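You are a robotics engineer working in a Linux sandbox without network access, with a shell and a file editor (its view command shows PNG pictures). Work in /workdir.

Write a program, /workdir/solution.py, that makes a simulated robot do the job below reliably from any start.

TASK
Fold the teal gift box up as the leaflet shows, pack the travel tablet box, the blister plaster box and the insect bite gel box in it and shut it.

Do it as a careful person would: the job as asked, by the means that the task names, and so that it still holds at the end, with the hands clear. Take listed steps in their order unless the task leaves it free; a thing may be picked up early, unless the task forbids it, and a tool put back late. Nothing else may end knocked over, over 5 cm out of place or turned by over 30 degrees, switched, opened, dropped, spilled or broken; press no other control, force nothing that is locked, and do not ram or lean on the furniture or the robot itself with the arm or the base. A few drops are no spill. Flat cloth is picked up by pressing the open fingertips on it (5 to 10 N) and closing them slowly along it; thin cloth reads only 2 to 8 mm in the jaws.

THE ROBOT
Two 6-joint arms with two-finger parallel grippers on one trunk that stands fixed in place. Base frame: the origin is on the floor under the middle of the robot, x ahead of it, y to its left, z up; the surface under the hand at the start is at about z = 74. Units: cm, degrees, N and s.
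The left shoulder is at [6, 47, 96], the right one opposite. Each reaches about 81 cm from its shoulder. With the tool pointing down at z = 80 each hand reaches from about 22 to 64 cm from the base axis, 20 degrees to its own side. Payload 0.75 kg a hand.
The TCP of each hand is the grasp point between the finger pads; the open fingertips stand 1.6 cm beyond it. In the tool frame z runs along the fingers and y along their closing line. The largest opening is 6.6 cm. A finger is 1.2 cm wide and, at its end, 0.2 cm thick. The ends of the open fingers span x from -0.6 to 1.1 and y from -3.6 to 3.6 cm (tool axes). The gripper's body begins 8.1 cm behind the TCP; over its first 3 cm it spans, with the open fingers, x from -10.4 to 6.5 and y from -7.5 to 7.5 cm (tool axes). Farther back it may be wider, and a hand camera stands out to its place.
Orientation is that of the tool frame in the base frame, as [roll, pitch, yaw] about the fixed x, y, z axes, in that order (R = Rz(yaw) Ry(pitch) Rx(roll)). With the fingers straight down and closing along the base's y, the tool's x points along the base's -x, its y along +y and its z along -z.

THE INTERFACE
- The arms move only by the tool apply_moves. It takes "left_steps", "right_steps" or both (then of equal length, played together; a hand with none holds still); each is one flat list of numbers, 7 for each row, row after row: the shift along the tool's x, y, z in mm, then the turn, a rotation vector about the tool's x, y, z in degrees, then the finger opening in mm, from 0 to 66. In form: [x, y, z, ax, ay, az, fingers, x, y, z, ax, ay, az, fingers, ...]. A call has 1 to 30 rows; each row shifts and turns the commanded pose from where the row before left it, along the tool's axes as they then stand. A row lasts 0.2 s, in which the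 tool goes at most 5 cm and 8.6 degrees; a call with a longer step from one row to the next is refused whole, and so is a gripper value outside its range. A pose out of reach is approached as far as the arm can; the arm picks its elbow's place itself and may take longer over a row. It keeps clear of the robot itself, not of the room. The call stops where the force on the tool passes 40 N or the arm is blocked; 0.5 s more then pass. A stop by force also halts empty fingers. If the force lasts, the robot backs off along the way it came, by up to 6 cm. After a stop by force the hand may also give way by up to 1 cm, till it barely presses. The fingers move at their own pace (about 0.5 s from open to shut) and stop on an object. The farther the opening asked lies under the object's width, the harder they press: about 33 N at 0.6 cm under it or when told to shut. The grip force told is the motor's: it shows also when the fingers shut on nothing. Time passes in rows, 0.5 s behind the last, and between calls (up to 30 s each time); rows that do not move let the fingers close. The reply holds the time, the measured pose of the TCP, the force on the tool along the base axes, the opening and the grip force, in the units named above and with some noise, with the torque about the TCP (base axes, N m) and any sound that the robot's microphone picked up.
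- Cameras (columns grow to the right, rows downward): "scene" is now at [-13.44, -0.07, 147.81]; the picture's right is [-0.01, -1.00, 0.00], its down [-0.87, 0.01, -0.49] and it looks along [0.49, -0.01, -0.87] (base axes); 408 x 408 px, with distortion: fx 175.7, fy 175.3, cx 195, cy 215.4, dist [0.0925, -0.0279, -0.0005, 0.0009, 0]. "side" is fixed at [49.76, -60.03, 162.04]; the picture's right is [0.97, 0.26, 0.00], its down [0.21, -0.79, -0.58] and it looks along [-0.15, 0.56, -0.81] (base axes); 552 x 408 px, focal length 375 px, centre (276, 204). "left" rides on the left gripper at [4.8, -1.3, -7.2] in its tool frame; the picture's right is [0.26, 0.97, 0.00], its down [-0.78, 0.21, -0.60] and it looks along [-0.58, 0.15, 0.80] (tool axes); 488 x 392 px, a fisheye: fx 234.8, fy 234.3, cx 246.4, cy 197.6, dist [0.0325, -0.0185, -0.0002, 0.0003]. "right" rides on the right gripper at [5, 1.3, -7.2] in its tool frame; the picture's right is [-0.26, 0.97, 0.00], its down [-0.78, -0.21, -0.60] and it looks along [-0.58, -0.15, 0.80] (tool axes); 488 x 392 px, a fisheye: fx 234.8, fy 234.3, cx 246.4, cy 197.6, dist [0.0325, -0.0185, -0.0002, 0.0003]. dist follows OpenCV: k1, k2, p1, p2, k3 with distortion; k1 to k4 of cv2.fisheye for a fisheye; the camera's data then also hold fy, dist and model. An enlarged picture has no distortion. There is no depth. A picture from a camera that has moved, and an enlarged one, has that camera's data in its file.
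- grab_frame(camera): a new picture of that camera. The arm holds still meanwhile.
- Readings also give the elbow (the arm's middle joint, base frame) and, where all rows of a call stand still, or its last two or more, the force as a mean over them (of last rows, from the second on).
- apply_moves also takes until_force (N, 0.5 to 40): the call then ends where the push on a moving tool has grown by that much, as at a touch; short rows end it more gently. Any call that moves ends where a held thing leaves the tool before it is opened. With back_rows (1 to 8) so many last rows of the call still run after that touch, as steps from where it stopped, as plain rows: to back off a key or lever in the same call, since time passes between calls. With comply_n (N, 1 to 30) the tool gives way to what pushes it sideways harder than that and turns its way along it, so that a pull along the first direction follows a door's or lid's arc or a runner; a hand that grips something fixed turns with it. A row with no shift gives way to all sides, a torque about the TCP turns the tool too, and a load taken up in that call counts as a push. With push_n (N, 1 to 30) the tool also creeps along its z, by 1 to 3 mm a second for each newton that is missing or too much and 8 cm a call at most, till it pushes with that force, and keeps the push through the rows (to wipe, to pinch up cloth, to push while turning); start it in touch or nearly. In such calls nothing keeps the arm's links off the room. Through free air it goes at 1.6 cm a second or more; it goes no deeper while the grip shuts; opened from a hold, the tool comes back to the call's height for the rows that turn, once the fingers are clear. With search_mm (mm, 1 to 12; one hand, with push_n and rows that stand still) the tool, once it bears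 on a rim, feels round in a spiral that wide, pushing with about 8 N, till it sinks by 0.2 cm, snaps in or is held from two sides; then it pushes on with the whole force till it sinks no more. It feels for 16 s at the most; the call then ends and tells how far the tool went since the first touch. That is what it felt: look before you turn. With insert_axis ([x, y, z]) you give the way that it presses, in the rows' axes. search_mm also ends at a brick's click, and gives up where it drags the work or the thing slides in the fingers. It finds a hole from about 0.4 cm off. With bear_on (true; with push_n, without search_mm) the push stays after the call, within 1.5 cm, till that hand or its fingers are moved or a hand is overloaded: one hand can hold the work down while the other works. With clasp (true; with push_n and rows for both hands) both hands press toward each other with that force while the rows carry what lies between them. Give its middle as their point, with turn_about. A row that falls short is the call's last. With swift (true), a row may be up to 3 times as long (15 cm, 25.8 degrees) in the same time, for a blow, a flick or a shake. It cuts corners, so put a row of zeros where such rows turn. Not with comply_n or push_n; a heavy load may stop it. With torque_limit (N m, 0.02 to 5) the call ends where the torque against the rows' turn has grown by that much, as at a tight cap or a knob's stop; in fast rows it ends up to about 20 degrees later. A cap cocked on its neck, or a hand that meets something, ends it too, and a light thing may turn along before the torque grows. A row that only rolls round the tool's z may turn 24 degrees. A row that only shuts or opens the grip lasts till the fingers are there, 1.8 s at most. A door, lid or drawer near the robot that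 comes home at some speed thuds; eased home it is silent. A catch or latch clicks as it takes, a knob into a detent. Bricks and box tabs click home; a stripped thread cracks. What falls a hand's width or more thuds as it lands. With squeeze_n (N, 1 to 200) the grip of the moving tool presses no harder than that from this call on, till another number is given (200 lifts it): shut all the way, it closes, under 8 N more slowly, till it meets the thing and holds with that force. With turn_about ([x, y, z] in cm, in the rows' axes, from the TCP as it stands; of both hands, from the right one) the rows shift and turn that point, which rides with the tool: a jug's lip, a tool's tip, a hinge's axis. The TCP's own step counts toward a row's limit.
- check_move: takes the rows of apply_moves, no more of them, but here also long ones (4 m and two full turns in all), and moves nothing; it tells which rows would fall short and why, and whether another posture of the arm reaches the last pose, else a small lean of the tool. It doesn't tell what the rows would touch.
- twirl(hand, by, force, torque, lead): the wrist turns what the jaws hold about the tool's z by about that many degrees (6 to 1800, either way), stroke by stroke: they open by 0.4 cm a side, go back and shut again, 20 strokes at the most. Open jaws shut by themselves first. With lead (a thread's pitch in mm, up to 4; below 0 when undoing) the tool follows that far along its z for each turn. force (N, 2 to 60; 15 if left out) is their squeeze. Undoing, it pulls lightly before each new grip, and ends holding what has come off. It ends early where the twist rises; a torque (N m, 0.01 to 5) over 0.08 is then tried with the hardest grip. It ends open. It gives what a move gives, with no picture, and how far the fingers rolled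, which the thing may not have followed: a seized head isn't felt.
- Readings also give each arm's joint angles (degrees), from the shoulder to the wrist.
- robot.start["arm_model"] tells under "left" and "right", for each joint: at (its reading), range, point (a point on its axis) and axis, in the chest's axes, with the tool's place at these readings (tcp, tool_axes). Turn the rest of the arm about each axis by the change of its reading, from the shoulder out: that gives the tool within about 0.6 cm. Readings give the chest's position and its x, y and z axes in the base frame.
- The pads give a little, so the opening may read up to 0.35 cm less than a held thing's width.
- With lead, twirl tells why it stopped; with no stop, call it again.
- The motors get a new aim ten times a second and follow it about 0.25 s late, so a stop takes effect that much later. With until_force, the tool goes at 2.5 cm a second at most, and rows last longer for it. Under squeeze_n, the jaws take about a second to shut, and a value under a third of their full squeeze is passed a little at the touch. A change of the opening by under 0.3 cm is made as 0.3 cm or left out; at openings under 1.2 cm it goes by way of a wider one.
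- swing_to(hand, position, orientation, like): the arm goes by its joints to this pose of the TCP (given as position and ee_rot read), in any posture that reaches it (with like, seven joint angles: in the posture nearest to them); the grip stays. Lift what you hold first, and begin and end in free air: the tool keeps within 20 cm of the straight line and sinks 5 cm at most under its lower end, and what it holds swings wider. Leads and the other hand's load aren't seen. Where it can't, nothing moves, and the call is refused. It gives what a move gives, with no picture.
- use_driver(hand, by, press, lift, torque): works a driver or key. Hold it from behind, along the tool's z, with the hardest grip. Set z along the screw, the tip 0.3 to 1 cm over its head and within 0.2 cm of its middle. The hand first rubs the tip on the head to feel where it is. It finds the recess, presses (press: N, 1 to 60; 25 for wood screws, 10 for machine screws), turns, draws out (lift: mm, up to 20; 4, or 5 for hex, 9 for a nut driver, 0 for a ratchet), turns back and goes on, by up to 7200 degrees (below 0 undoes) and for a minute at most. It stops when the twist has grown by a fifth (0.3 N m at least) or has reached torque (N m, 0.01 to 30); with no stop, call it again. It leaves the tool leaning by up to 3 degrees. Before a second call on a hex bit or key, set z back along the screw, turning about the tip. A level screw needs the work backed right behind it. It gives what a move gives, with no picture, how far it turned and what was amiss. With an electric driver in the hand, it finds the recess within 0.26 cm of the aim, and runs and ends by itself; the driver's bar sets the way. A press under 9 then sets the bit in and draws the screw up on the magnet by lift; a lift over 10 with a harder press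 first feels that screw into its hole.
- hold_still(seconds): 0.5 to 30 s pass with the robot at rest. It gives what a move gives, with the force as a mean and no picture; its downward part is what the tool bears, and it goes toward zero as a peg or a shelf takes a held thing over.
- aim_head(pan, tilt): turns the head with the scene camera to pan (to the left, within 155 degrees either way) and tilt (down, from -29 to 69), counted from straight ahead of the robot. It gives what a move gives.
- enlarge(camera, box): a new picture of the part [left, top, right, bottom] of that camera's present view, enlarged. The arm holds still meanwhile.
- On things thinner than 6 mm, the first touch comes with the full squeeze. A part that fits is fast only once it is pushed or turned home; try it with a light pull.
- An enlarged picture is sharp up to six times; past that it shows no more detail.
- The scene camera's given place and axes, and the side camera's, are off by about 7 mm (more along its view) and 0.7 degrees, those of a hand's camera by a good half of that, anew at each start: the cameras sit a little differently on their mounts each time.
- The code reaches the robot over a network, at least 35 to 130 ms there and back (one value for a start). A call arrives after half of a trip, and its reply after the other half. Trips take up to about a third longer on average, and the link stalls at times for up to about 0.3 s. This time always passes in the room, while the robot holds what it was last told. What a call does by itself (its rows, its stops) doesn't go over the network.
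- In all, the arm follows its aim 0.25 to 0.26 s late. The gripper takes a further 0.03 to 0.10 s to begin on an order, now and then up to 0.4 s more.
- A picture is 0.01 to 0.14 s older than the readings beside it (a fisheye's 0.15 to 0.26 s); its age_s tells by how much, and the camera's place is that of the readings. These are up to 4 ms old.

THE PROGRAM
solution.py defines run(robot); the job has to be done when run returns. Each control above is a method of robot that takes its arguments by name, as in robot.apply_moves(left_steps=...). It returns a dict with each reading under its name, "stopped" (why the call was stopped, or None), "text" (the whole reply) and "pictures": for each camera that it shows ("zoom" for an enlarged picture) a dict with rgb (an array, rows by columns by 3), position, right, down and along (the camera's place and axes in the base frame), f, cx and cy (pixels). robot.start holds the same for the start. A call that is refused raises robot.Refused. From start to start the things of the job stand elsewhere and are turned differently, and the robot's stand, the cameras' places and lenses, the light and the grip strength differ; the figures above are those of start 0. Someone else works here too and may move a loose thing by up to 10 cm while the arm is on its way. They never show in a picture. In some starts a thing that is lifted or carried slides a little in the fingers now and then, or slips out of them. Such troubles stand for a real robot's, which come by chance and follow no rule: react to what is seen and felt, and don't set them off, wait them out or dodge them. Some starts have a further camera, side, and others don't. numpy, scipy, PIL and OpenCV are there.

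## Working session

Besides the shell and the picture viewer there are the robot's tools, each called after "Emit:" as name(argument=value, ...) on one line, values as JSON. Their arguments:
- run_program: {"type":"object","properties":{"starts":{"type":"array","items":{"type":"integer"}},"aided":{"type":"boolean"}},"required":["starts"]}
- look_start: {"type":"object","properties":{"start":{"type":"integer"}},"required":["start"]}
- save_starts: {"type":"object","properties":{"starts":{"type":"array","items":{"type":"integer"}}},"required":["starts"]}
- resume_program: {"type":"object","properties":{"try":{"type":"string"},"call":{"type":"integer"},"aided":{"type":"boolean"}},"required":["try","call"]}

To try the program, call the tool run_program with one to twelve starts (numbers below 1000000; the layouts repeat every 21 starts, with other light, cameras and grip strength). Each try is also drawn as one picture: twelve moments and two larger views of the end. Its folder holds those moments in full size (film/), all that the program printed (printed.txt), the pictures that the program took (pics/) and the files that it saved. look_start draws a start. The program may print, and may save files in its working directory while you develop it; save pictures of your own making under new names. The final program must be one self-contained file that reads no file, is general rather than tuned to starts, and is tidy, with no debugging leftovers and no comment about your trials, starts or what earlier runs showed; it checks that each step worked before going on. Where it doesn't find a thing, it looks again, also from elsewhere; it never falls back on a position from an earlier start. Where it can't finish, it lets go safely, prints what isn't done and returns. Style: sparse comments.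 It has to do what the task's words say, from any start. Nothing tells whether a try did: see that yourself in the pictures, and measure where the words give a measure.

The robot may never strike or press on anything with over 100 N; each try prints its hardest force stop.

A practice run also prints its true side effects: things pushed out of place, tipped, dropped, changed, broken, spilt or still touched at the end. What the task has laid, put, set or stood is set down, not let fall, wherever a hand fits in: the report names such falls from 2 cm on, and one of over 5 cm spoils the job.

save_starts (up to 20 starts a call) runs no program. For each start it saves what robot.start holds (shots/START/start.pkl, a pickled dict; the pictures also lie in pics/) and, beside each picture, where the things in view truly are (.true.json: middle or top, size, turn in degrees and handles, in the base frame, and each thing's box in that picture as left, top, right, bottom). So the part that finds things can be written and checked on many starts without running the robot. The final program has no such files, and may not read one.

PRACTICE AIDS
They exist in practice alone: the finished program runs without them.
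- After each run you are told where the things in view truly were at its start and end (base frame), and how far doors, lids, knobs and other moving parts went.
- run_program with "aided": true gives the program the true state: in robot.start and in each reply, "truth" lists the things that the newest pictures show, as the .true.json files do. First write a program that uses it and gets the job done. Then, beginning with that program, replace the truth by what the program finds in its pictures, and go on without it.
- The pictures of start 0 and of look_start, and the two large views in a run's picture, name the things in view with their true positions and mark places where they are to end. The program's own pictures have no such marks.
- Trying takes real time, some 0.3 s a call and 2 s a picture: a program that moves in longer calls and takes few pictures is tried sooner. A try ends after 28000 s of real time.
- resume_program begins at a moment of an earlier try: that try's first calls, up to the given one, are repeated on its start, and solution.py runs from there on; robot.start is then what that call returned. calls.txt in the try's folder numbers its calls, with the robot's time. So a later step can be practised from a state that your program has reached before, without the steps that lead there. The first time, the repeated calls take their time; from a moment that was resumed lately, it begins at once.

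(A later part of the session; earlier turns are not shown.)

```bash
cd /workdir && cat dev/c_eyes.py dev/x_dbg.py dev/x_eyes.py dev/build.py
```

```text
# ---------------------------------------------------------------- looking

SURVEY = [(0, 10, 16, 0, 15, 0), (-6, 8, 10, 15, 0, -60), (2, 6, 9, 0, 35, -100), (2, 2, 10, 20, 40, -40),
          (-4, 0, 9, 10, 25, 50), (0, 8, 12, -5, 10, 90)]


def within_reach(arm, pose, margin):
    for _ in range(40):
        if arm.reaches(pose, margin):
            break
        pose = pose.moved(0.5 * unit((arm.shoulder - pose.tip) * [1, 1, 0]))
    return pose


class Eyes:
    """Finds the things and keeps track of them."""

    def scene(self, points=None, margin=0):
        """A picture from the head, enlarged round those points, with the camera's mounting error taken out."""
        if points is None:
            view = self.whole = View(self.rig.look('scene'))
        else:
            uv = self.whole.project(np.vstack([points + margin * d for d in (X, -X, Y, -Y)]))
            size = min(self.whole.rgb.shape[:2])
            half = np.clip(np.ptp(uv, axis=0).max() / 2, size / 12, size / 2)
            middle = np.clip((uv.min(0) + uv.max(0)) / 2, half, np.array(self.whole.rgb.shape[1::-1]) - half)
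            view = View(self.rig.enlarge('scene', np.r_[middle - half, middle + half]))
        view.p, view.R = view.p + self.head_shift, self.head_turn @ view.R
        return view

    def wrist(self, arm):
        view = View(self.rig.look(arm.name))
        (cp, cR), (p, R) = camera_in_tool(view, arm.reading), arm.true.pose(arm.q)
        view.p, view.R = p + R @ (cp + arm.mount[:3]), R @ rot(arm.mount[3:]) @ cR
        return view

    def box_view(self):
        return self.scene(np.vstack([MESH.place(self.box)[0], self.box.at(0, -12, 0), self.box.at(0, 27, 9)]), 4)

    def look_over(self):
        """To the head the far side has the same outline upright as flat, so a hand first looks from above."""
        self.hover(self.back, self.side_crease(-1, 3, 15).pose((0, 12), 0, 6.6, 0), 12)
        view = self.wrist(self.back)
        points = grid(np.linspace(-11, -12.2, 6), np.linspace(-1.5, 4, 20), CARD)
        rgb = view.sample(view.rgb, points @ self.box.A.T + self.box.c)
        teal = is_teal(rgb)
        self.box = self.box.bent({FAR: 10 if teal.sum() > 0.5 * (teal | (rgb.max(-1) > 70)).sum() else 85})
        self.park(self.back)
        self.look()

    def look(self):
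        """Finds the box anew, with the angles of the creases that are free to move."""
        for attempt in range(5):
            picture = Silhouette(self.box_view(), self.table)
            box = picture.fit(self.box, self.free)
            if picture.fault(box) > 0.005:
                other = picture.fit(picture.search(self.box, self.box.yaw + np.arange(-15, 16, 5)), self.free)
                box = min(box, other, key=lambda b: picture.cost(b, self.box))
            self.seen(picture, box)
            if picture.fault(box) < 0.04 * (attempt + 1):
                moved, self.box = np.linalg.norm(box.c - self.box.c), box
                if moved < 4:
                    return
                continue
            if attempt:
                self.holder = None
                self.park(*self.rig.arms.values(), shift=vec(-3, 0, 3) * (attempt - 1))
            self.box = Silhouette(self.scene(), self.table).search(self.box, self.box.yaw + np.arange(-180, 180, 5))
        raise Failed('finding the gift box')

    def confirm(self, limit=0.35):
        old = self.box
        self.look()
        if np.linalg.norm(old.c - self.box.c) > limit or abs(wrap(old.yaw - self.box.yaw)) > 4 * limit:
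            raise Stopped('the box has moved')

    def overviews(self):
        """Pictures of the table from one place after another."""
        yield self.scene(), self.table.colour
        if 'side' in self.rig.cameras:
            yield View(self.rig.look('side')), None
        for arm in self.rig.arms.values():
            for x, y in ((38, 38), (48, 28), (40, 10)):
                pose = Pose(vec(x, y * np.sign(arm.shoulder[1]), TABLE + 24), arm.park.R, 6.6)
                self.rig.travel((arm, within_reach(arm, pose, 3)))
                yield self.wrist(arm), None
            self.park(arm)

    def find(self, carton):
        def close_up():
            return fit_carton(self.scene(carton.corners(), 9), carton, carton.c, 16, self.table, self.table.colour)

        if carton.c is not None and close_up():
            return
        for view, colour in self.overviews():
            if fit_carton(view, carton, vec(50, 0), 80, self.table, colour):
                self.park(*self.rig.arms.values())
                close_up()
                return
        raise Failed('finding the ' + carton.name)

    def confirm_carton(self, arm, carton):
        old = carton.c
        if not fit_carton(self.wrist(arm), carton, old, 12, self.table) or np.linalg.norm(old - carton.c) > 2:
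            raise Stopped('the %s has moved' % carton.name)

    def survey(self, arm):
        """Pictures of the blank from that hand, each with the camera pose that it shows."""
        side, shots, tips, mount = np.sign(arm.shoulder[1]), [], [], None
        for dx, dy, height, tilt_x, tilt_y, turn in SURVEY:
            down = vec(np.tan(np.radians(tilt_x)), -side * np.tan(np.radians(tilt_y)), -1)
            pose = Pose(self.box.at(0, 4, height) + [dx, side * (dy + 3), 0], tool_frame(down, rot(Z * turn * side) @ -X), 6.6)
            self.rig.travel((arm, within_reach(arm, pose, 3)))
            view = View(self.rig.look(arm.name))
            camera = camera_in_tool(view, arm.reading)
            tips += [(*ray, camera) for ray in fingertip_rays(view, arm.reading, arm.width)]
            found = fit_flat(view, self.box, 45, (1.5, 3))
            if found:
                shots.append((arm.q, camera, *found))
        self.park(arm)
        return shots, tips

    def setup(self):
        """Finds the table and the blank, and measures the errors of the arms and the head against the blank."""
        rig = self.rig
        self.table = Table(View(rig.last['pictures']['scene']))
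        for arm, end in zip(rig.arms.values(), self.table.ends[::-1]):
            y = np.sign(arm.shoulder[1]) * np.clip(abs(end) - 8, 33, 43)
            arm.park = Pose(vec(36, y, TABLE + 22), tool_frame(-Z, -X), 6.6)
            rig.swing(arm, arm.park)
        self.table = Table(self.scene())
        self.box = Silhouette(self.whole, self.table).search(Box((45, 0), 0), range(0, 360, 5))
        self.look()
        shots, tips = {}, {}
        for arm in rig.arms.values():
            def survey():
                shots[arm], tips[arm] = [], []
                found = self.survey(arm)
                self.confirm()
                shots[arm], tips[arm] = found

            self.until(lambda: len(shots.get(arm, ())) >= 4, survey, 'measuring the %s arm' % arm.name, look=lambda: None)
        view = self.box_view()
        seen = Silhouette(view, self.table).fit(self.box, [])
        shift, turn = calibrate(shots, tips, seen.c)
        self.box = seen.placed(seen.c + shift, seen.yaw + turn)
        found = fit_flat(view, self.box, 30, (0.7, 0.6))
        if not found:
            raise Failed('measuring the head camera')
        self.head_shift, self.head_turn = found[0] - view.p, found[1] @ view.R.T
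        self.table = Table(self.scene())
        self.front, self.back = list(rig.arms.values())[::self.box.flip]
        self.calibrated(shift, turn, shots, tips)
        self.look()
# ---- debugging helpers
import pickle, os, traceback
np.set_printoptions(precision=2, suppress=True, linewidth=200)
SHORT = {'back wall':'BW','lid':'LID','left back ear':'lbe','right back ear':'rbe','left front ear':'lfe','right front ear':'rfe','left lid wing':'lw','right lid wing':'rw','left side':'LS','right side':'RS','inner wall':'IW','wall top':'WT','front wall':'FW','lid flap':'FL'}
SNAPS = []
real_print = print
def print(*a):
    with open('log.txt', 'a') as f: real_print(*a, file=f)
def truth(rig):
    return {t['name']: t for t in rig.last.get('truth') or []}
def true_box(rig):
    T = truth(rig); b = T['teal gift box']; c = np.array(b['centre']); c[2] = TABLE
    return c, b['yaw']
def fine_box(rig):
    c, yaw = fine_box0(rig); e = getattr(rig, 'err0', (0 * Z, 0)); return c - e[0], yaw - e[1]
def fine_box0(rig):
    T = truth(rig); c, yaw = true_box(rig)
    spots = {'right side': (8.65, 0), 'left side': (-8.65, 0), 'front wall': (0, -7.65), 'back wall': (0, 7.65)}
    A = angles(rig)
    if abs(A.get('FW', 9)) < 2: spots['wall top'] = (0, -12.45)
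    if abs(A.get('BW', 9)) < 2: spots['lid'] = (0, 12.45)
    if abs(A.get('BW', 9)) < 2 and abs(A.get('LID', 9)) < 2: spots['lid flap'] = (0, 26.77)
    P = [((0, 0), c[:2])] + [(p, T['teal gift box ' + n]['pivot'][:2]) for n, p in spots.items() if 'teal gift box ' + n in T]
    a, b = (np.array([complex(*x[i]) for x in P]) for i in (0, 1))
    if len(P) < 3: return c, yaw
    r = ((b - b.mean()) * np.conj(a - a.mean())).sum(); r /= abs(r); m = b.mean() - r * a.mean()
    return vec(m.real, m.imag, TABLE), np.degrees(np.angle(r))
def angles(rig):
    return {SHORT[n[14:]]: t['now'] for n, t in truth(rig).items() if 'now' in t}
def say(rig, tag, *arms, only=None):
    T = truth(rig); b = T.get('teal gift box')
    s = ' '.join(f'{k}={v:.0f}' for k, v in sorted(angles(rig).items()) if abs(v) > 0.7 and (only is None or k in only))
    e = ' '.join(f'{a.name[0]}err={a.pose().tip - a.aim.tip} F={a.force.round()} w={a.width}' for a in arms)
    snd = [l for l in rig.last['text'].split('\n') if 'sound' in l or 'click' in l or 'hear' in l]
    print(f"{tag:8s}", (*b['centre'], b['yaw'], b['tilt']) if b else '', s, e, *snd)
def snap(rig, tag, point, half=14, camera='side'):
    pics = rig.robot.start['pictures'] if not hasattr(rig, 'pics0') else rig.pics0
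    v = View(pics[camera]); uv = v.project(np.array([point]))[0]
    r = half * v.pic['f'] / np.linalg.norm(point - v.p); h, w = v.rgb.shape[:2]
    box = [int(max(0, uv[0] - r * w / h)), int(max(0, uv[1] - r)), int(min(w, uv[0] + r * w / h)), int(min(h, uv[1] + r))]
    keep(tag, rig.take(rig.robot.enlarge(camera=camera, box=box))['pictures']['zoom']['rgb'])
def keep(tag, rgb):
    im = cv2.resize(np.ascontiguousarray(rgb[..., ::-1]).astype(np.uint8), (400, 320), interpolation=cv2.INTER_AREA)
    im = (255 * (im / 255.) ** 0.8).astype(np.uint8)
    cv2.putText(im, tag, (4, 16), 0, 0.55, (0, 0, 255), 2); SNAPS.append(im)
    for s in range((len(SNAPS) - 1) // 12, (len(SNAPS) - 1) // 12 + 1):
        ims = SNAPS[s * 12:s * 12 + 12]; ims = ims + [im * 0] * (-len(ims) % 4)
        cv2.imwrite(f'sheet{s}.png', np.vstack([np.hstack(ims[i:i + 4]) for i in range(0, len(ims), 4)]))
class Counter:
    def __init__(s, robot): s.r = robot; s.n = 0; s.start = robot.start; s.Refused = robot.Refused
    def __getattr__(s, k):
        f = getattr(s.r, k)
        def g(**a):
            out = f(**a); s.n += 1; return out
        return g
def save(name, job):
    rb = job.rig.robot; job.rig.robot = None; job.rig.pics0 = getattr(job.rig, 'pics0', rb.start['pictures'])
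    import copyreg
    def plain(o):
        if isinstance(o, dict): return {k: plain(v) for k, v in o.items()}
        if isinstance(o, list): return [plain(v) for v in o]
        if type(o).__name__ in ('Job', 'Rig', 'Arm', 'Chain', 'Pose', 'Box', 'Carton', 'View', 'Table'):
            if id(o) in seen: return ('__ref__', id(o))
            seen.add(id(o)); return ('__obj__', type(o).__name__, id(o), plain(o.__dict__))
        return o
    seen = set(); pickle.dump((plain(job), rb.n), open(name + '.pkl', 'wb')); job.rig.robot = rb
    print('CHECKPOINT', name, 'call', rb.n)
def load(path, robot):
    objs = {}
    def build(o):
        if isinstance(o, dict): return {k: build(v) for k, v in o.items()}
        if isinstance(o, list): return [build(v) for v in o]
        if isinstance(o, tuple) and len(o) and isinstance(o[0], str) and o[0] == '__ref__': return objs[o[1]]
        if isinstance(o, tuple) and len(o) and isinstance(o[0], str) and o[0] == '__obj__':
            x = objs[o[2]] = object.__new__(globals()[o[1]]); x.__dict__.update(build(o[3])); return x
        return o
    d, n = pickle.load(open('/workdir/runs/' + path + '.pkl', 'rb')); job = build(d)
    job.rig.robot = Counter(robot); job.rig.robot.n = n; job.rig.take(robot.start)
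    return job
def tips(job, arm, crease):
    b = Box(*fine_box(job.rig)); p = arm.pose(); A = b.A @ job.box.A.T; o = A @ crease.out; y = p.R[:, 1] * np.sign(p.R[:, 1] @ o) * (p.width / 2 + 0.07)
    low = p.R[:, 0] * 0.49 * -np.sign(p.R[2, 0]); r = []
    for s in (-1, 1):
        q = p.tip + low + s * y - (b.c + A @ (crease.origin - job.box.c)); r.append(f'({q @ o:.2f},{q[2]:.2f})')
    return ''.join(r) + f' w={p.width} g={job.rig.last[arm.name + "_gripper_force"]:.0f}'
def brief(job, tag, arm=None, crease=None):
    rig = job.rig; now = angles(rig); old = getattr(job, 'old', {}); job.old = {**old, **now}
    s = ' '.join(f'{k}={v:.0f}' for k, v in sorted(now.items()) if abs(v - old.get(k, 0)) > 0.6)
    if 'teal gift box' in truth(rig):
        c, yaw = fine_box(rig); d = job.box.A.T @ (c - job.box.c); t = truth(rig)['teal gift box']['tilt']
        s += f' box[{d[0]:.1f} {d[1]:.1f} {wrap(yaw - job.box.yaw):.1f}]' + (f' tilt {t}' if t else '')
        s = re.sub(r' box\[-?0.[012] -?0.[012] -?0.\d\]', '', s)
        if crease: s += ' ' + tips(job, arm, crease)
    if arm: s += f' F={arm.force.round().astype(int)}' + ('' if crease else f' e={job.box.A.T @ (arm.pose().tip - arm.aim.tip)}')
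    snd = [l for l in rig.last['text'].split('\n') if 'sound' in l or 'click' in l or 'hear' in l]
    print(f'{tag:8s}', s, *snd)
NAME={'front':'FW','top':'WT','inner':'IW','back':'BW','lid':'LID','flap':'FL','tilt':'T'}
def nm(h): return NAME.get(h) or h[0][0]+''.join('-+'[x>0] for x in h[1:])
class Debug:
    def note(s, tag, *a): brief(s, tag, *a)
    def cartons_seen(s, carton):
        o = []
        for c in s.cartons:
            t = truth(s.rig).get(c.name)
            if t and np.linalg.norm(t['centre'] - s.box.c) < 12:
                d = s.box.A.T @ (t['centre'] - s.box.c); o.append(f"({d[0]:.1f} {d[1]:.1f} {d[2]:.1f} {(t['yaw'] - s.box.yaw) % 180 - 90:.0f})")
        print('cartons', *o, 'seen', (s.box.A.T @ (carton.c - s.box.c))[:2].round(1))
    def mark(s, name): save(name, s)
    def seen(s, picture, box):
        rig = s.rig; s.shots = getattr(s, 'shots', 0) + 1; T = truth(rig); tr = true_angles(rig, box.flip)
        pickle.dump(dict(pic=picture.view.pic, p=picture.view.p, R=picture.view.R, colour=s.table.colour, free=s.free, prior=(s.box.c, s.box.yaw, s.box.angles), got=(box.c, box.yaw, box.angles), true=tr, truth=T), open(f'look{s.shots:02d}.pkl', 'wb'))
        o = ' '.join(f'{nm(h)}={box.angles[h]:.0f}' + (f'/{tr[h]:.0f}' if h in tr and abs(tr[h] - box.angles[h]) > 2 else '') for h in HINGES
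                     if abs(box.angles[h] - s.box.angles[h]) > 3 or abs(tr.get(h, box.angles[h]) - box.angles[h]) > 4)
        if 'teal gift box' in T:
            c, yaw = fine_box(rig); d = box.A.T @ (c - box.c)
            if np.abs(d).max() > 0.25 or abs(wrap(yaw - box.yaw)) > 0.8: o += f' ERR[{d[0]:.1f} {d[1]:.1f} {wrap(yaw - box.yaw):.1f}]'
        d = box.A.T @ (box.c - s.box.c)
        if np.abs(d).max() > 0.3 or abs(wrap(box.yaw - s.box.yaw)) > 1: o += f' mv[{d[0]:.1f} {d[1]:.1f} {wrap(box.yaw - s.box.yaw):.1f}]'
        f = picture.fault(box); print(f'look{s.shots}', o, f'fault {f:.3f}' if f > 0.003 else '')
    def calibrated(s, shift, turn, shots, tips):
        if 'teal gift box' in truth(s.rig):
            c, yaw = fine_box0(s.rig); s.rig.err0 = c - s.box.c, wrap(yaw - s.box.yaw); print('err0', *s.rig.err0)
        print('cal', shift, round(turn, 2), [len(x) for x in shots.values()], [len(x) for x in tips.values()], s.head_shift, rotvec(s.head_turn), 'edge', s.table.edge, s.table.ends)
def true_angles(rig, flip):
    A = angles(rig); out = {}
    for k, n in (('FW', 'front'), ('WT', 'top'), ('IW', 'inner'), ('BW', 'back'), ('LID', 'lid'), ('FL', 'flap')):
        if k in A: out[n] = A[k]
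    for l, side in (('l', -flip), ('r', flip)):
        for k, n in ((l.upper() + 'S', ('side', side)), (l + 'fe', ('ear', side, -1)), (l + 'be', ('ear', side, 1)), (l + 'w', ('wing', side))):
            if k in A: out[n] = A[k]
    return out
STEPS = ['setup', 'make_room', 'centre_blank', 'fold_sides', 'fold_ears', 'fold_front', 'fold_back', 'fold_lid', 'pack', 'shut']
def run_from(job, first, last='shut'):
    try:
        for name in STEPS[STEPS.index(first):STEPS.index(last) + 1]:
            print('==', name); getattr(job, name)(); job.mark(name)
    except Exception:
        print(traceback.format_exc()); real_print(name, traceback.format_exc().split('\n')[-2])
    real_print({nm(k): round(v) for k, v in job.box.angles.items()}, 'calls', job.rig.robot.n)
def resume(run, name, robot):
    import glob
    def gap(f):
        a, b = pickle.load(open(f, 'rb'))[0][3]['rig'][3]['last'], robot.start
        if 'zoom' in b['pictures']:
            a, b = a['pictures'].get('zoom'), b['pictures']['zoom']
            return 999 if a is None or a['rgb'].shape != b['rgb'].shape else np.abs(a['rgb'] * 1.0 - b['rgb']).mean()
        return 999 if 't' not in a else np.abs(np.subtract(a['left_position'], b['left_position'])).sum() + abs(a['t'] - b['t'])
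    f = min(glob.glob(f'/workdir/runs/{run}_start*/{name}.pkl'), key=gap); real_print('from', f[14:], round(gap(f), 2))
    return load(f[14:-4], robot)
import sys
parts=sys.argv[1:]
open('/workdir/solution.py','w').write('\n\n'.join(open(f'/workdir/dev/{p}.py').read() for p in parts))
```

```bash
cd /workdir && sed -n 1,300p dev/d_fold.py
```

```text
# ---------------------------------------------------------------- moves on the card

class Crease:
    """Tool poses in the plane across a crease: points are (outward, up), a positive tilt leans over the box."""

    def __init__(self, box, origin, out, along, lean, camera):
        self.origin, self.out, self.along = box.at(*origin, 0), box.dir(*out, 0), box.dir(*along, 0)
        self.lean, self.camera = lean, camera

    def pose(self, point, tilt, width, finger, force=(0, 0)):
        """Puts the outer fingertip (1), the inner one (-1) or their middle (0) at that point."""
        across = self.out * cos(tilt) + Z * sin(tilt)
        down = self.out * sin(tilt) - Z * cos(tilt)
        R = tool_frame(down * cos(self.lean) - self.along * sin(self.lean), self.along * self.camera)
        tip = (self.origin + self.out * point[0] + Z * point[1] - finger * across * (width / 2 + 0.07)
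               - down * 0.49 * abs(sin(self.lean)))
        return Pose(tip, R, width, self.out * force[0] + Z * force[1])

    def tip(self, pose, finger):
        """Where a fingertip is in that pose."""
        across = pose.R[:, 1] * np.sign(pose.R[:, 1] @ self.out)
        point = pose.tip + finger * across * (pose.width / 2 + 0.07) - self.origin
        return vec(point @ self.out, point[2] - 0.49 * abs(sin(self.lean)))

    def span(self, inner, outer, force):
        """Puts both fingertips at given points."""
        gap = np.asarray(outer) - inner
        return self.pose(inner, atan2(gap[1], gap[0]), np.linalg.norm(gap) - 0.14, -1, force)


def on_wall(wall, roll, radius):
    """A point on the inner wall's back, seen from the front crease."""
    return (polar(4.8, wall) + polar(0.7, wall + np.clip(roll - 22, 0, 90)) + polar(radius, wall + roll)
            + polar(0.2, wall + roll - 90) + [0, 0.15])


def leaning(arm, tip, tilt, width=0.0):
    radial = unit((tip - arm.shoulder) * [1, 1, 0])
    return Pose(tip + Z * 0.49 * sin(tilt), tool_frame(radial * sin(tilt) - Z * cos(tilt), -radial), width)


def track(arm, points):
    """The most upright poses in which the arm reaches all those points with ease, or None."""
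    for tilt in range(5, 46, 5):
        poses = [leaning(arm, point, tilt) for point in points]
        if all(arm.reaches(pose, 6) for pose in poses):
            return poses


class Folder:
    """The moves that work the card."""

    def clear(self, *arms, height=11):
        self.rig.move({a: [a.aim.moved(force=0 * Z),
                           a.aim.moved(Z * max(0, TABLE + height - a.aim.tip[2]), force=0 * Z)] for a in arms})

    def park(self, *arms, shift=0):
        arms = [a for a in arms if a.aim is not a.park or np.any(shift)]
        if arms:
            self.clear(*arms)
            self.rig.travel(*[(a, a.park.moved(shift) if np.any(shift) else a.park) for a in arms])

    def hover(self, arm, pose, height):
        self.clear(arm, height=height)
        self.rig.travel((arm, within_reach(arm, pose.moved(Z * max(0, TABLE + height - pose.tip[2]), force=0 * Z), 2)))

    def approach(self, arm, pose, height=11, above=1.2):
        self.hover(arm, pose, height)
        if not self.held():
            self.confirm()
        self.rig.go(arm, pose.moved(Z * above, force=0 * Z), learn=True)
        self.rig.settle(arm)

    def held(self):
        return any(a.aim.force.any() for a in self.rig.arms.values())

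    def rub(self, tracks, press):
        """Presses shut fingertips on something and slides it along."""
        rig = self.rig
        rig.move({a: [t[0].moved(Z)] for a, t in tracks.items()}, learn=True)
        rig.move({a: [t[0], t[0].moved(force=-press * Z)] for a, t in tracks.items()}, 0.4)
        rig.move({a: [p.moved(force=press * (0.45 * unit(p.tip - q.tip + 1e-6) - Z)) for q, p in zip(t, t[1:])]
                  for a, t in tracks.items()}, 0.8)
        rig.move({a: [a.pose().moved(force=-4 * Z), a.pose().moved(Z)] for a in tracks}, 0.5)

    def drag(self, goal):
        """Slides the flat blank, with both hands where it has to turn."""
        start = self.box
        stages = [start.placed(start.c + 1.1 * t * (goal.c - start.c), start.yaw + 1.3 * t * wrap(goal.yaw - start.yaw))
                  for t in np.linspace(0, 1, 6)]

        def first(arm, spots):
            ways = ([box.at(u, v, CARD) for box in stages] for u, v in spots)
            return next(filter(None, (track(arm, w) for w in ways if min(p[0] for p in w) > self.table.edge + 2.5)), None)

        tracks = {self.front: first(self.front, [(u, v) for v in (-10, -5) for u in (0, 5, -5)]),
                  self.back: first(self.back, [(u, v) for v in (19, 23, 15) for u in (0, 5, -5)])}
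        if not all(tracks.values()):
            stages = [start.placed(box.c + t * X * 2, start.yaw) for t, box in zip(np.linspace(0, 1, 6), stages)]
            arm = min(tracks, key=lambda a: np.linalg.norm(a.shoulder - start.c))
            tracks = {arm: first(arm, [(u, v) for v in (3, -3) for u in (0, -5)])}
            if not tracks[arm]:
                raise Failed('the blank is out of reach')
        self.rig.travel(*[(a, t[0].moved(5 * Z)) for a, t in tracks.items()])
        self.confirm(1.0)
        self.rub(tracks, 14)
        self.box = stages[4]

    def holding(self, arm, v, lean):
        side = 1 if arm is self.back else -1
        R = tool_frame(self.box.dir(0, -side * sin(lean), -cos(lean)), self.box.dir(1, 0, 0))
        return Pose(self.box.at(0, v, CARD + 0.1), R, 0)

    def hold(self, arm, v, lean):
        pose = self.holding(arm, v, lean)
        self.approach(arm, pose)
        self.rig.go(arm, pose, pose.moved(force=-27 * Z), step=0.6)

    def slide(self, arm, centre):
        """Moves the box along with the hand that holds it."""
        shift = centre - self.box.c
        force = -12 * Z + 4 * unit(shift)
        self.rig.go(arm, arm.aim.moved(force=force), arm.aim.moved(shift, force=force),
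                    arm.aim.moved(shift, force=-25 * Z), step=0.8)
        self.box = self.box.placed(centre, self.box.yaw)

    def swivel(self, arm, v, turn):
        """Turns the box about the hand that holds it."""
        pivot, spot = self.holder.pose().tip * [1, 1, 0], self.box.at(0, v, CARD)
        poses = track(arm, [pivot + rot(Z * (turn + np.sign(turn)) * t) @ (spot - pivot) for t in np.linspace(0, 1, 4)])
        if poses:
            self.hover(arm, poses[0], 9)
            firm = self.holder.aim.moved((self.holder.pose().tip - self.holder.aim.tip) * [1, 1, 0])
            self.rig.go(self.holder, firm.moved(force=-9 * Z), step=0.6)
            self.rub({arm: poses}, 16)
            self.rig.go(self.holder, firm, step=0.6)
            self.park(arm)

    def side_crease(self, side, v, lean, camera=-1):
        return Crease(self.box, (8.65 * side, v), (side, 0), (0, 1), lean, camera)

    def front_crease(self, v=-7.65, lean=4):
        return Crease(self.box, (0, v), (0, -1), (1, 0), lean, 1)

    def back_crease(self, v=7.65, lean=0):
        return Crease(self.box, (0, v), (0, 1), (1, 0), lean, 1)

    def prise(self, arm, crease, length, top, bite=0.0):
        """One tip presses inside a flat crease, the other squeezes the panel's edge and lifts it; returns how far."""
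        rig, bite = self.rig, bite + 0.07 * (self.attempt % 4)
        down = crease.pose((length + 0.5, 0), -3, min(6.55, length + 2.4), 1)
        self.approach(arm, down)
        rig.go(arm, down, down.moved(force=-6 * Z), step=0.4)
        level = crease.tip(arm.pose(), -1)[1] - 0.1

        def spanning(angle, gap, slide=0.0):
            edge = polar(length, angle) + [outer - length - gap, level - 0.2]
            pose = crease.span((inner + slide, level), edge, (-10, -24) if slide else (-4, -16))
            return pose.moved(-crease.out * bite * (slide > 0), width=pose.width - 0.6 * slide)

        inner, outer = (crease.tip(arm.pose(), finger)[0] for finger in (-1, 1))
        for gap in (0, 0.4, 0.4, 0.4, 0.4):
            rig.go(arm, *[spanning(0, gap)] * 2, step=0.6, squeeze_n=16)
            before, (inner, outer) = outer, (crease.tip(arm.pose(), finger)[0] for finger in (-1, 1))
            if gap and (arm.grip > 5 or before - outer < 0.12):
                break
        self.note('close', arm, crease)
        lifted, slide = 0, np.clip(-0.3 - 0.6 * inner, 0.35, 0.6)
        for angles in ((0, 0, 1, 3, 6, 9, 12), (15, 18, 21), (24, top * 0.85), (top,)):
            rig.go(arm, *[spanning(a, 0.55, slide) for a in angles], step=0.6, squeeze_n=16)
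            self.note('prised', arm, crease)
            if arm.grip < 2:
                break
            lifted = angles[-1]
        loose = arm.aim = arm.pose().moved(width=arm.width + 0.4, force=-12 * Z)
        rig.go(arm, loose, loose.moved(0.3 * Z, force=0 * Z), loose.moved(Z + 0.5 * crease.out, force=0 * Z),
               step=0.9, squeeze_n=200)
        return lifted

    def feel(self, arm, way, force, reach):
        """Creeps that way until the hand bears on something; returns how far it went."""
        start, gone = arm.aim, 0
        for _ in range(6):
            self.rig.go(arm, *[start.moved(way * (gone + 0.12), force=way * force)] * 2, step=0.5)
            before, gone = gone, (arm.pose().tip - start.tip) @ way
            if gone - before < 0.12 or gone > reach:
                break
        self.note('feel %.2f' % gone)
        return gone

    def push_side(self, arm, side, rest, top=156):
        """Swings a side that stands ajar over with the outer finger, so far that it springs back to upright."""
        rig, crease = self.rig, self.side_crease(side, 3.6, 28 if side < 0 else 16)
        under = np.clip(4.8 * sin(rest) - 0.2, 0.3, 1.1)

        def arc(angle, force, off=0.0):
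            if angle < 75:
                point = polar(4.8, angle) - polar(np.interp(angle, [rest, 75], [under, 1.15]), 75)
            else:
                point = polar(np.interp(angle, [90, 135], [3.65, 4]), angle) + polar(0.15, angle - 90)
            return crease.pose(point + [off + 0.07, 0.05], np.interp(angle, [90, 150], [-8, -3]), 6, 1,
                               polar(force, max(angle, 50) + 90))

        self.approach(arm, arc(rest, 0, 1.3), above=1.5)
        rig.go(arm, arc(rest, 0, 1.3), arc(rest, 0, 0.3), step=0.5, learn=True)
        off = np.clip(0.3 - self.feel(arm, -crease.out, 6, 0.8), -0.5, 0.4)
        rig.go(arm, *[arc(a, np.interp(a, [30, 60, 135], [7, 6, 9]), off * min(1, 2 - a / 75))
                      for a in np.linspace(rest, 135, 19)[1:]], step=0.6)
        self.note('pushed', arm, crease)
        for force in (11, 15, 19, 23, 26, 28, 28):
            tip = crease.tip(arm.pose(), 1)
            angle = atan2(tip[1] - 0.35, tip[0]) % 360
            if angle > top:
                break
            aim = crease.pose(tip + polar(0.25, angle + 100), -3, 6, 1, polar(force, max(angle + 105, 255)))
            rig.go(arm, aim, aim, step=0.5)
        self.note('bear %.0f' % angle, arm, crease)
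        rig.go(arm, *[arc(a, 0).moved(Z * (top - a) / 30) for a in np.linspace(top - 5, 65, 5)], step=1.2)

    def sweep_ear(self, arm, side, end):
        """Sweeps an ear round with one fingertip, low down so as not to tip the side over."""
        box, top = self.box, 182 if end > 0 else 177 - 2 * side
        wall, start = min(box.angles['side', side], 90), min(box.angles['ear', side, end], 60) - 22
        R = tool_frame(box.dir(0, -end * sin(22), -cos(22)), box.dir(0, -end, 0))

        def arc(angle, lift=0.0):
            height = np.interp(angle, [60, 135], [1.5, 3.3])
            gap = np.interp(angle, [-40, 0, 45, 90, 135, 170], [0.5, 0.15, 0.45, 0.6, 0.85, 0.85])
            width = np.interp(angle, [-50, 0], [5.2, 3.0])
            along, inward = polar(4.0, angle) + polar(gap, angle - 90)
            u = 8.65 + (height + (angle > 100)) * cos(wall) - inward - width / 2 - 0.07
            return Pose(box.at(side * u, end * (7.3 + along), height + 0.2 + lift), R, width)

        self.approach(arm, arc(start), above=0.3)
        self.rig.go(arm, *[arc(a) for a in np.linspace(start, top, 15)], step=0.8)
        self.note('ear', arm)
        self.box = box.bent({('ear', side, end): 90})
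        self.rig.go(arm, *[arc(a, (top - a) / 40) for a in np.linspace(top, 95, 4)], step=1.2)

    def nudge(self, arm, side):
        """Sets a side upright again."""
        crease = self.side_crease(side, -3, -25, 1)
        beside = crease.pose((2.4, 3.6), 8, 4.5, 1)
        self.approach(arm, beside, above=0.3)
        self.rig.go(arm, beside, crease.pose((-0.1, 3.6), 8, 4.5, 1, (-3, 0)), step=0.5)
        self.note('nudge', arm, crease)
        self.rig.go(arm, crease.pose((1.0, 3.6), 8, 4.5, 1), step=0.3)
        self.box = self.box.bent({('side', side): 86})

    def roll_front(self, arm):
        """Raises the front wall and curls the inner wall over the ears."""
        rig, crease, angles = self.rig, self.front_crease(), self.box.angles
        wall, roll = max(angles['front'], 0), angles['top'] + angles['inner']

        def under(wall, roll, depth, force):
            point = on_wall(wall, roll, 4.5) - polar(depth, 78) - [0.15, 0]
            return crease.pose(np.maximum(point, [-9, 0.1]), -38, 0, -1, polar(force, 150))

        def behind(wall, roll, radius, width, force):
            return crease.pose(on_wall(wall, roll, radius), -38, width, -1, polar(force, wall + roll + 80))

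        def astride(roll, lift=0.0):
            radius, height, force = (np.interp(roll, [70, 100, 128, 150, 156], values) for values in (
                (1.8, 1.8, 2.2, 3.8, 3.85), (4.2, 3, 2.6, 1.85, 1.55), (9, 11, 11, 6, 5)))
            return crease.span(on_wall(89, roll, radius) + [0, lift], (0.25, height), (0, 0 if lift else -force))

        def outside(wall, off, tilt):
            return crease.pose(polar(4.8, wall) - polar(1.1, max(wall, 75)) + [0.2 + off, 0], tilt, 6.6, 1, (-4, 0))

        rise = [behind(a, max(b, roll), *rest) for a, b, *rest in (
            (70, 32, 2.0, 6.2, 3), (90, 28, 1.6, 6.2, 5), (90, 50, 1.7, 6.2, 10), (90, 70, 1.8, 5.5, 12),
            (89, 88, 1.8, 4.2, 12))]
        if roll > 72:
            self.approach(arm, outside(wall, 1.3, -8))
            rig.go(arm, outside(wall, 1.3, -8), *[outside(a, 0, -8) for a in np.linspace(wall, 89, 5)],
                   outside(89, 0, np.interp(roll, [70, 120], [-46, -25])), step=0.6)
            self.note('outside', arm, crease)
            rise = [astride(min(roll, 100), 0.8), astride(min(roll, 100))]
        elif wall > 30:
            self.approach(arm, behind(wall, roll, 2.0, 5, 0).moved(1.5 * crease.out + 0.5 * Z), above=0.6)
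        else:
            start = under(wall, roll, 0.9, 0)
            self.approach(arm, start.moved(1.2 * crease.out), above=0.6)
            rig.go(arm, start.moved(1.2 * crease.out), start.moved(0.3 * crease.out), step=0.5, learn=True)
            self.feel(arm, -crease.out, 5, 0.6)
            lift = [under(max(a, wall), b, depth, 3) for a, b, depth in ((5, 22, 0.8), (15, 33, 1.0), (28, 45, 1.4))
                    if a + b > wall + roll]
            rig.go(arm, *lift, behind(50, 38, 2.8, 3, 3), *rise, astride(100), step=0.6)
            self.note('raised', arm, crease)
            # This first stroke levers the ears into the inner wall's way; easing off lets them spring back.
            rig.go(arm, *[pose.moved(force=0 * Z) for pose in rise[::-1]], step=1.0)
        self.box = self.box.bent({'front': 52, 'top': 40, 'inner': 30})
        rig.go(arm, *rise, astride(105), astride(119), step=0.5)
        self.note('tuck', arm, crease)
        if crease.tip(arm.pose(), -1)[1] > 4.45 or crease.tip(arm.pose(), 1)[0] > 1.1:
            raise Stopped('the inner wall sticks on the ears')
        rig.go(arm, *[astride(a) for a in (128, 139, 150, 156)], step=0.4)
        self.note('tucked', arm, crease)

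    def straddle_front(self, arm):
```

```bash
cd /workdir && sed -n 301,520p dev/d_fold.py; cat dev/d_pack.py
```

```text
        pose = self.front_crease().pose((1, 1.5), 0, 4.4, 1)
        self.approach(arm, pose, above=4.5)
        self.rig.go(arm, pose, step=0.8)

    def seat_front(self, arm):
        """Squeezes the rolled wall and rocks the hand, to lift the tabs over the base and then into their slots."""
        rig, crease = self.rig, self.front_crease()
        height = 1.5 - np.clip(arm.pose().tip[2] - arm.aim.tip[2], -0.2, 0.4)

        def rock(tilt, force):
            pose = crease.pose((0.15, height), tilt, np.clip(arm.width - 0.4, 1, 2), 1, (0, -force))
            rig.go(arm, pose.moved(width=0), step=0.4)
            self.note('seat %d' % tilt, arm, crease)
            return arm.width

        if not any(0.6 < rock(tilt, 2) < 1.3 for tilt in (2, -4, -9, -14, -19)):
            raise Stopped('the inner wall does not come upright')
        for tilt, force in ((-8, 2), (0, 10), (7, 20), (13, 22)):
            rock(tilt, force)
            if tilt > 2 and 'click' in rig.heard:
                break
        rig.go(arm, *[arm.pose().moved(width=3.5)] * 2)
        self.box = self.box.bent(ROLLED)

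    def press_ridge(self, arm):
        """Presses the rolled wall home, with a fingertip near each tab."""
        pose = Crease(self.box, (0, -7.15), (1, 0), (0, 1), 0, -1).pose((0, 5.15), 0, 6, 0)
        self.approach(arm, pose)
        self.rig.go(arm, pose, pose.moved(force=-22 * Z), step=0.4)
        self.rig.bear_down(arm, 24)
        self.note('ridge', arm)

    def expect_card(self, arm):
        if not 0.08 < arm.width < 1.3:
            raise Stopped('the card is not in the jaws')

    def swing_back(self, arm):
        """Takes the flap, draws the back wall up by it and lowers it again to where it will rest."""
        rig, start, flap = self.rig, self.box.angles['back'], np.clip(self.box.angles['flap'], 17, 70)

        def pinch(slope, width, pull=0):
            tilt = min(max(flap, 42) - 90 + slope, 18)
            point = polar(19.12, slope) + polar(2.2, tilt + 90 if slope > start else slope + flap) + [0, 0.15]
            crease = self.back_crease(lean=np.interp(slope, [35, 88], [0, 30]))
            return crease.pose(point, tilt, width, 0, polar(pull, slope + 20))

        ready = pinch(start, 2.2 if flap < 35 else 4)
        self.approach(arm, ready.moved(-3 * ready.R[:, 2]), above=0.3)
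        rig.go(arm, ready, *[pinch(start, 0)] * 3, step=0.5)
        self.note('pinched %.2f' % arm.width, arm)
        self.expect_card(arm)
        rig.go(arm, *[pinch(a, 0, 9) for a in np.linspace(start + 4, 87, 10)], step=1.2)
        self.note('lifted', arm)
        rig.go(arm, *[pinch(a, 0, 3) for a in np.linspace(87, 36, 7)], step=1.5)
        self.note('lowered', arm)
        self.let_go(arm)

    def let_go(self, arm):
        loose = arm.aim.moved(width=2.2, force=0 * Z)
        self.rig.go(arm, loose, loose, loose.moved(-4 * loose.R[:, 2]))

    def at_wing(self, side, raised, point, turn, width):
        """A hand that points down the lid from its end; the point is (outward, off the lid) from the wing's crease."""
        R, p = self.box.bent({'back': self.box.angles['back'] + raised}).frames()['lid']
        return Pose(R @ vec(side * (8.2 + point[0]), 22.9, point[1]) + p,
                    tool_frame(-R @ Y, R @ vec(side * cos(turn), 0, sin(turn))), width)

    def come_along(self, arm, pose):
        ready = pose.moved(-4 * pose.R[:, 2])
        self.hover(arm, pose.moved(-9 * pose.R[:, 2]), 12)
        self.rig.go(arm, ready, learn=True)
        self.rig.settle(arm)
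        self.rig.go(arm, pose, step=0.8, learn=True)

    def twist_wing(self, arm, side):
        """Pinches a wing's end and turns it up about its crease."""
        rig, rest, lift = self.rig, self.box.angles['wing', side], max(0, 37 - self.box.angles['back'])

        def pinch(angle, width):
            return self.at_wing(side, lift * min((angle - rest) / 40, 1), polar(3.0, angle), angle, width)

        self.come_along(arm, pinch(rest, 5))
        rig.go(arm, *[pinch(rest, 0)] * 4, step=0.5)
        self.note('pinched %.2f' % arm.width, arm)
        self.expect_card(arm)
        self.box = self.box.bent({('wing', side): 25})
        rig.go(arm, *[pinch(a, 0) for a in np.linspace(rest, 122, 10)])
        self.note('twisted %.2f' % arm.width, arm)
        self.expect_card(arm)
        self.box = self.box.bent({('wing', side): 63})
        loose = self.at_wing(side, 0, polar(3.2, 65), 65, 2.5)
        rig.go(arm, *[pinch(a, 0) for a in (110, 95, 80, 65)], pinch(65, 2.5), loose,
               loose.moved(-9 * loose.R[:, 2] + 4 * Z))

    def crimp_wing(self, arm, side):
        """Squeezes a raised wing flat on to the lid, with one finger under the lid."""
        rig, rest = self.rig, self.box.angles['wing', side]

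        def span(under, over, raised):
            gap = over - under
            return self.at_wing(side, raised, (under + over) / 2, atan2(gap[1], gap[0]) + 90, np.linalg.norm(gap))

        def folded(angle):
            under = vec(np.interp(angle, [60, 90, 130], [-2.2, -4.2, -3.4]), -0.15)
            return span(under, polar(np.interp(angle, [90, 150], [3.9, 3.5]), angle) + polar(0.2, angle - 90), 4)

        edge = polar(3.9, rest)
        under, over = vec(edge[0] - 4.2, -0.15), edge + [1.1, 0]
        self.come_along(arm, span(under, over, -4))
        rig.go(arm, span(under, over, 4), *[folded(a) for a in (rest, 90, 105, 120, 140, 160)],
               *[folded(172).moved(width=0)] * 3, step=0.8)
        self.note('crimped %.2f' % arm.width, arm)
        if 0.36 < arm.width < 1.3:
            self.box = self.box.bent({('wing', side): 97})
        loose = span(vec(-1.5, -1), vec(0.2, 5.3), 0)
        rig.go(arm, folded(130), folded(100).moved(width=5.8), loose, loose.moved(-9 * loose.R[:, 2]), step=1.2)

    def twist_flap(self, arm):
        """Pinches the flap and bends it a little past square, so that it keeps some spring to hold the lid."""
        rig, slope, rest = self.rig, self.box.angles['back'], self.box.angles['flap']

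        def pinch(angle, width, lead=0):
            wall = slope - np.interp(angle, [50, 100], [0, slope - 20])
            point = polar(19.12, wall) + polar(1.9, wall + angle) + [0, 0.15]
            return self.back_crease().pose(point, wall + angle + lead - 90, width, 0)

        self.come_along(arm, pinch(rest, 5))
        rig.go(arm, *[pinch(rest, 0)] * 4, step=0.5)
        self.note('pinched %.2f' % arm.width, arm)
        self.expect_card(arm)
        rig.go(arm, *[pinch(a, 0, 8) for a in np.linspace(rest, 99, 8)])
        self.note('twisted %.2f' % arm.width, arm)
        rig.go(arm, *[pinch(a, 0) for a in (90, 70, 50)])
        self.let_go(arm)

    def anchor(self, arm):
        pose = self.front_crease().pose((-0.35, 5.1), -44, 0, 1)
        self.approach(arm, pose)
        self.rig.go(arm, pose, pose.moved(force=-22 * Z), step=0.6)

    def on_lid(self, wall, force=0, off=0.0):
        """The pose of a shut hand against the lid's end."""
        point = polar(19.12, wall) + [off, 0.15] + polar(0.15, wall - 45) - polar(1.8, np.clip(wall, 78, 90))
        return self.back_crease().pose(np.maximum(point, [-99, 0.3]), -38, 0, -1, polar(force, 168))

    def over_back(self, lid, force=0, backing=0):
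        """One fingertip on the lid, the other behind the back wall."""
        inner = vec(0, 4.95) + polar(4.6, 90 + lid) + polar(0.15, lid)
        outer = vec(np.interp(lid, [45, 58], [1.1, 0.15]), np.interp(lid, [45, 58], [4.8, 4.1]))
        if lid < 45:
            outer = inner + polar(np.interp(lid, [0, 45], [3, 5.6]), -38)
        return self.back_crease().span(inner, outer, polar(force, 180 + min(lid + 15, 90)) - [backing, 0])

    def lower_lid(self):
        """Raises the back wall and brings the lid over until its wings are inside."""
        rig, arm = self.rig, self.back
        wall, lid = self.box.angles['back'], self.box.angles['lid']

        def behind(angle, off, force):
            return self.back_crease().pose(polar(4.2, angle) + polar(0.2, angle - 90) + [off, 0],
                                           max(angle - 134, -66), 5, 1, polar(force, angle + 90))

        if wall + lid < 86:
            self.hover(arm, self.on_lid(wall + lid - 4, 0, 4.5), 16)
            rig.go(arm, self.on_lid(wall + lid - 4, 0, 4.5), self.on_lid(wall + lid - 4, 0, 1.5))
            rig.go(arm, *[self.on_lid(a, 3) for a in np.linspace(wall + lid, 90, 7)], step=1.2)
            self.note('up', arm)
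            rig.go(arm, self.over_back(0, 5), step=1.2)
            rig.go(arm, *[self.over_back(a, 5) for a in (20, 40, 50)], step=0.7)
        else:
            self.hover(arm, behind(wall, 5, 0), 11)
            rig.go(arm, behind(wall, 5, 0), behind(wall, 2, 0))
            rig.go(arm, *[behind(a, 0, 5) for a in np.linspace(wall, 90, 5)], step=0.6)
            self.note('behind', arm)
        rig.go(arm, self.over_back(58, 3, 2), step=0.7)
        self.note('lowered', arm, self.back_crease())

    def tuck_flap(self):
        """Straddles the lid's end, bends the flap in and takes the lid down, while the other hand backs the box up."""
        rig, front, back = self.rig, self.front, self.back
        crease = self.front_crease(lean=15)

        def astride(slope, flap, force):
            corner = vec(-15.3 - miss, 4.95) + polar(14.32, slope)
            inner = corner - polar(2.5, slope) + polar(0.15, slope + 90)
            outer = corner + polar(2.9, slope - flap) + polar(0.2, slope - flap + 90)
            return crease.span(inner, outer, polar(force, slope - flap - 90) + polar(2, slope - 90))

        miss = 0
        first = astride(27, 36, 0)
        rig.go(front, front.aim.moved(force=0 * Z), front.aim.moved(4 * crease.out + Z, force=0 * Z),
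               first.moved(7 * crease.out + 4 * Z), first.moved(-crease.out + 4 * Z))
        rig.go(front, first, step=0.6)
        self.note('first', front, crease)
        for slope, flap, force in ((26, 60, 2), (24, 80, 5), (22, 95, 7), (20, 103, 8), (18, 103, 8), (13.5, 103, 8)):
            rig.move({front: [astride(slope, flap, force)], back: [self.over_back(58, 0, 1 + 0.8 * force)]}, 0.4)
            lag = (crease.tip(front.pose(), 1) - crease.tip(front.aim, 1))[0]
            lag += (self.back_crease().tip(back.pose(), 1) - self.back_crease().tip(back.aim, 1))[0]
            self.note(f'f{slope} {flap} {lag - miss:.2f}', front, crease)
            miss = np.clip(0.3 * miss + 0.7 * lag, -0.8, 0.8)

        def flat(height, force):
            return crease.pose((-3.4, height), -14, 5, -1, (0, -force))

        rig.move({front: [flat(7.7, 3)], back: [self.over_back(58, 0, 3)]}, 0.6)
        self.note('open', front, crease)
        rig.go(front, flat(5.9, 6), step=0.4)
        self.note('down', front, crease)
        rig.go(back, back.aim.moved(force=0 * Z), back.aim.moved(Z - crease.out, force=0 * Z), step=0.4)

    def press_rim(self):
        """Presses the lid's edge down and feels whether it has come flush with the front wall."""
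        crease = self.front_crease()
        pose = crease.pose((-0.6, 5.05), 0, 1.8, 1)
        self.approach(self.front, pose, above=2.5)
        self.rig.go(self.front, pose, pose.moved(force=-26 * Z), step=0.4)
        self.note('rim', self.front, crease)
        self.flush = crease.tip(self.front.pose(), 1)[1] < 5.6
# ---------------------------------------------------------------- moves on the cartons

LEAN = 22


def gripping(point, axis, lean, width):
    """Jaws across a carton that lies along that axis, the hand leaning back toward the axis."""
    return Pose(point + Z * (0.55 + 0.49 * abs(sin(lean))), tool_frame(-Z * cos(lean) - axis * sin(lean), axis), width)


def graspable(arm, point, axis, lean):
    pose = gripping(point, axis, lean, 6.6)
    return arm.reaches(pose, 3) and arm.reaches(pose.moved(7 * Z), 3)


class Packer:
    """The moves that shift the cartons."""

    def nearer_arm(self, carton):
        return min(self.rig.arms.values(), key=lambda a: np.linalg.norm(a.shoulder - carton.c))

    def grasp(self, arm, carton, leans):
        axes = sorted((carton.axis, -carton.axis), key=lambda a: a @ (carton.c - arm.shoulder))
        return next(((a, lean) for lean in leans for a in axes if graspable(arm, carton.c, a, lean)), None)

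    def draw_in(self, arm, carton):
        """Slides a carton to an easier reach with a fingertip on its top."""
        top = carton.c + Z * carton.size[2]
        way = (arm.shoulder - top) * [1, 1, 0]
        way *= np.clip(np.linalg.norm(way) - 52, -8, 12) / np.linalg.norm(way)
        poses = track(arm, [top + t * way for t in np.linspace(0, 1, 4)])
        if not poses:
            raise Failed('the %s is out of reach' % carton.name)
        self.hover(arm, poses[0].moved(width=6.6), 8)
        self.confirm_carton(arm, carton)
        self.rub({arm: poses}, 7)

    def pick(self, arm, carton, axis, lean):
        rig = self.rig
        self.hover(arm, gripping(carton.c, axis, lean, 6.6), 8)
        self.confirm_carton(arm, carton)
        pose = gripping(carton.c, carton.axis * np.sign(carton.axis @ axis), lean, 6.6)
        rig.go(arm, pose.moved(2.5 * Z), learn=True)
        rig.settle(arm)
        rig.go(arm, pose, step=0.6, learn=True)
        for _ in range(5):
            before = arm.width
            rig.go(arm, *[pose.moved(width=0)] * 3, step=0.5, squeeze_n=10)
            if before - arm.width < 0.1:
                break
        self.note('picked w=%s g=%s' % (arm.width, arm.grip), arm)
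        self.check_grip(arm, carton)
        self.carrying = arm, pose

    def check_grip(self, arm, carton):
        if not 1.2 < arm.width < carton.size[1] + 0.4:
            self.carrying = None
            raise Stopped('the %s is not in the jaws' % carton.name)

    def set_down(self, arm, pose):
        rig, pose = self.rig, pose.moved(width=0)
        rig.go(arm, pose, pose.moved(force=-2 * Z), step=0.6)
        self.note('put', arm)
        self.carrying = None
        loose = pose.moved(width=arm.width + 0.7)
        rig.go(arm, loose, loose, loose, loose.moved(2.5 * Z), step=0.6, squeeze_n=200)

    def put(self, arm, carton, point, axis, lean, height):
        rig, pose = self.rig, gripping(point, axis, lean, 0)
        self.hover(arm, pose, height)
        self.check_grip(arm, carton)
        rig.go(arm, pose.moved(2.5 * Z), learn=True)
        rig.settle(arm)
        self.check_grip(arm, carton)
        carton.c, carton.axis = point, axis
        self.set_down(arm, pose)

    def spread(self, arm, near, far):
        """Pushes two packed cartons apart with both fingertips, which also squares them."""
        def between(u, height):
            return Crease(self.box, (u, 0.3), (0, -1), (1, 0), 10, 1).pose((0, height), 0, 5, 0)

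        gap = np.clip(((near.c + far.c) / 2 - self.box.c) @ self.box.dir(1, 0, 0), -1.5, 1.5)
        self.note('gap %.2f' % gap)
        self.approach(arm, between(gap, 0.9), above=2.5)
        self.rig.go(arm, *[between(u, 0.9) for u in (gap, -1.55, -1.55, 2, 2, 0)], step=0.5)
        self.note('spread', arm)
        self.parted = True
```

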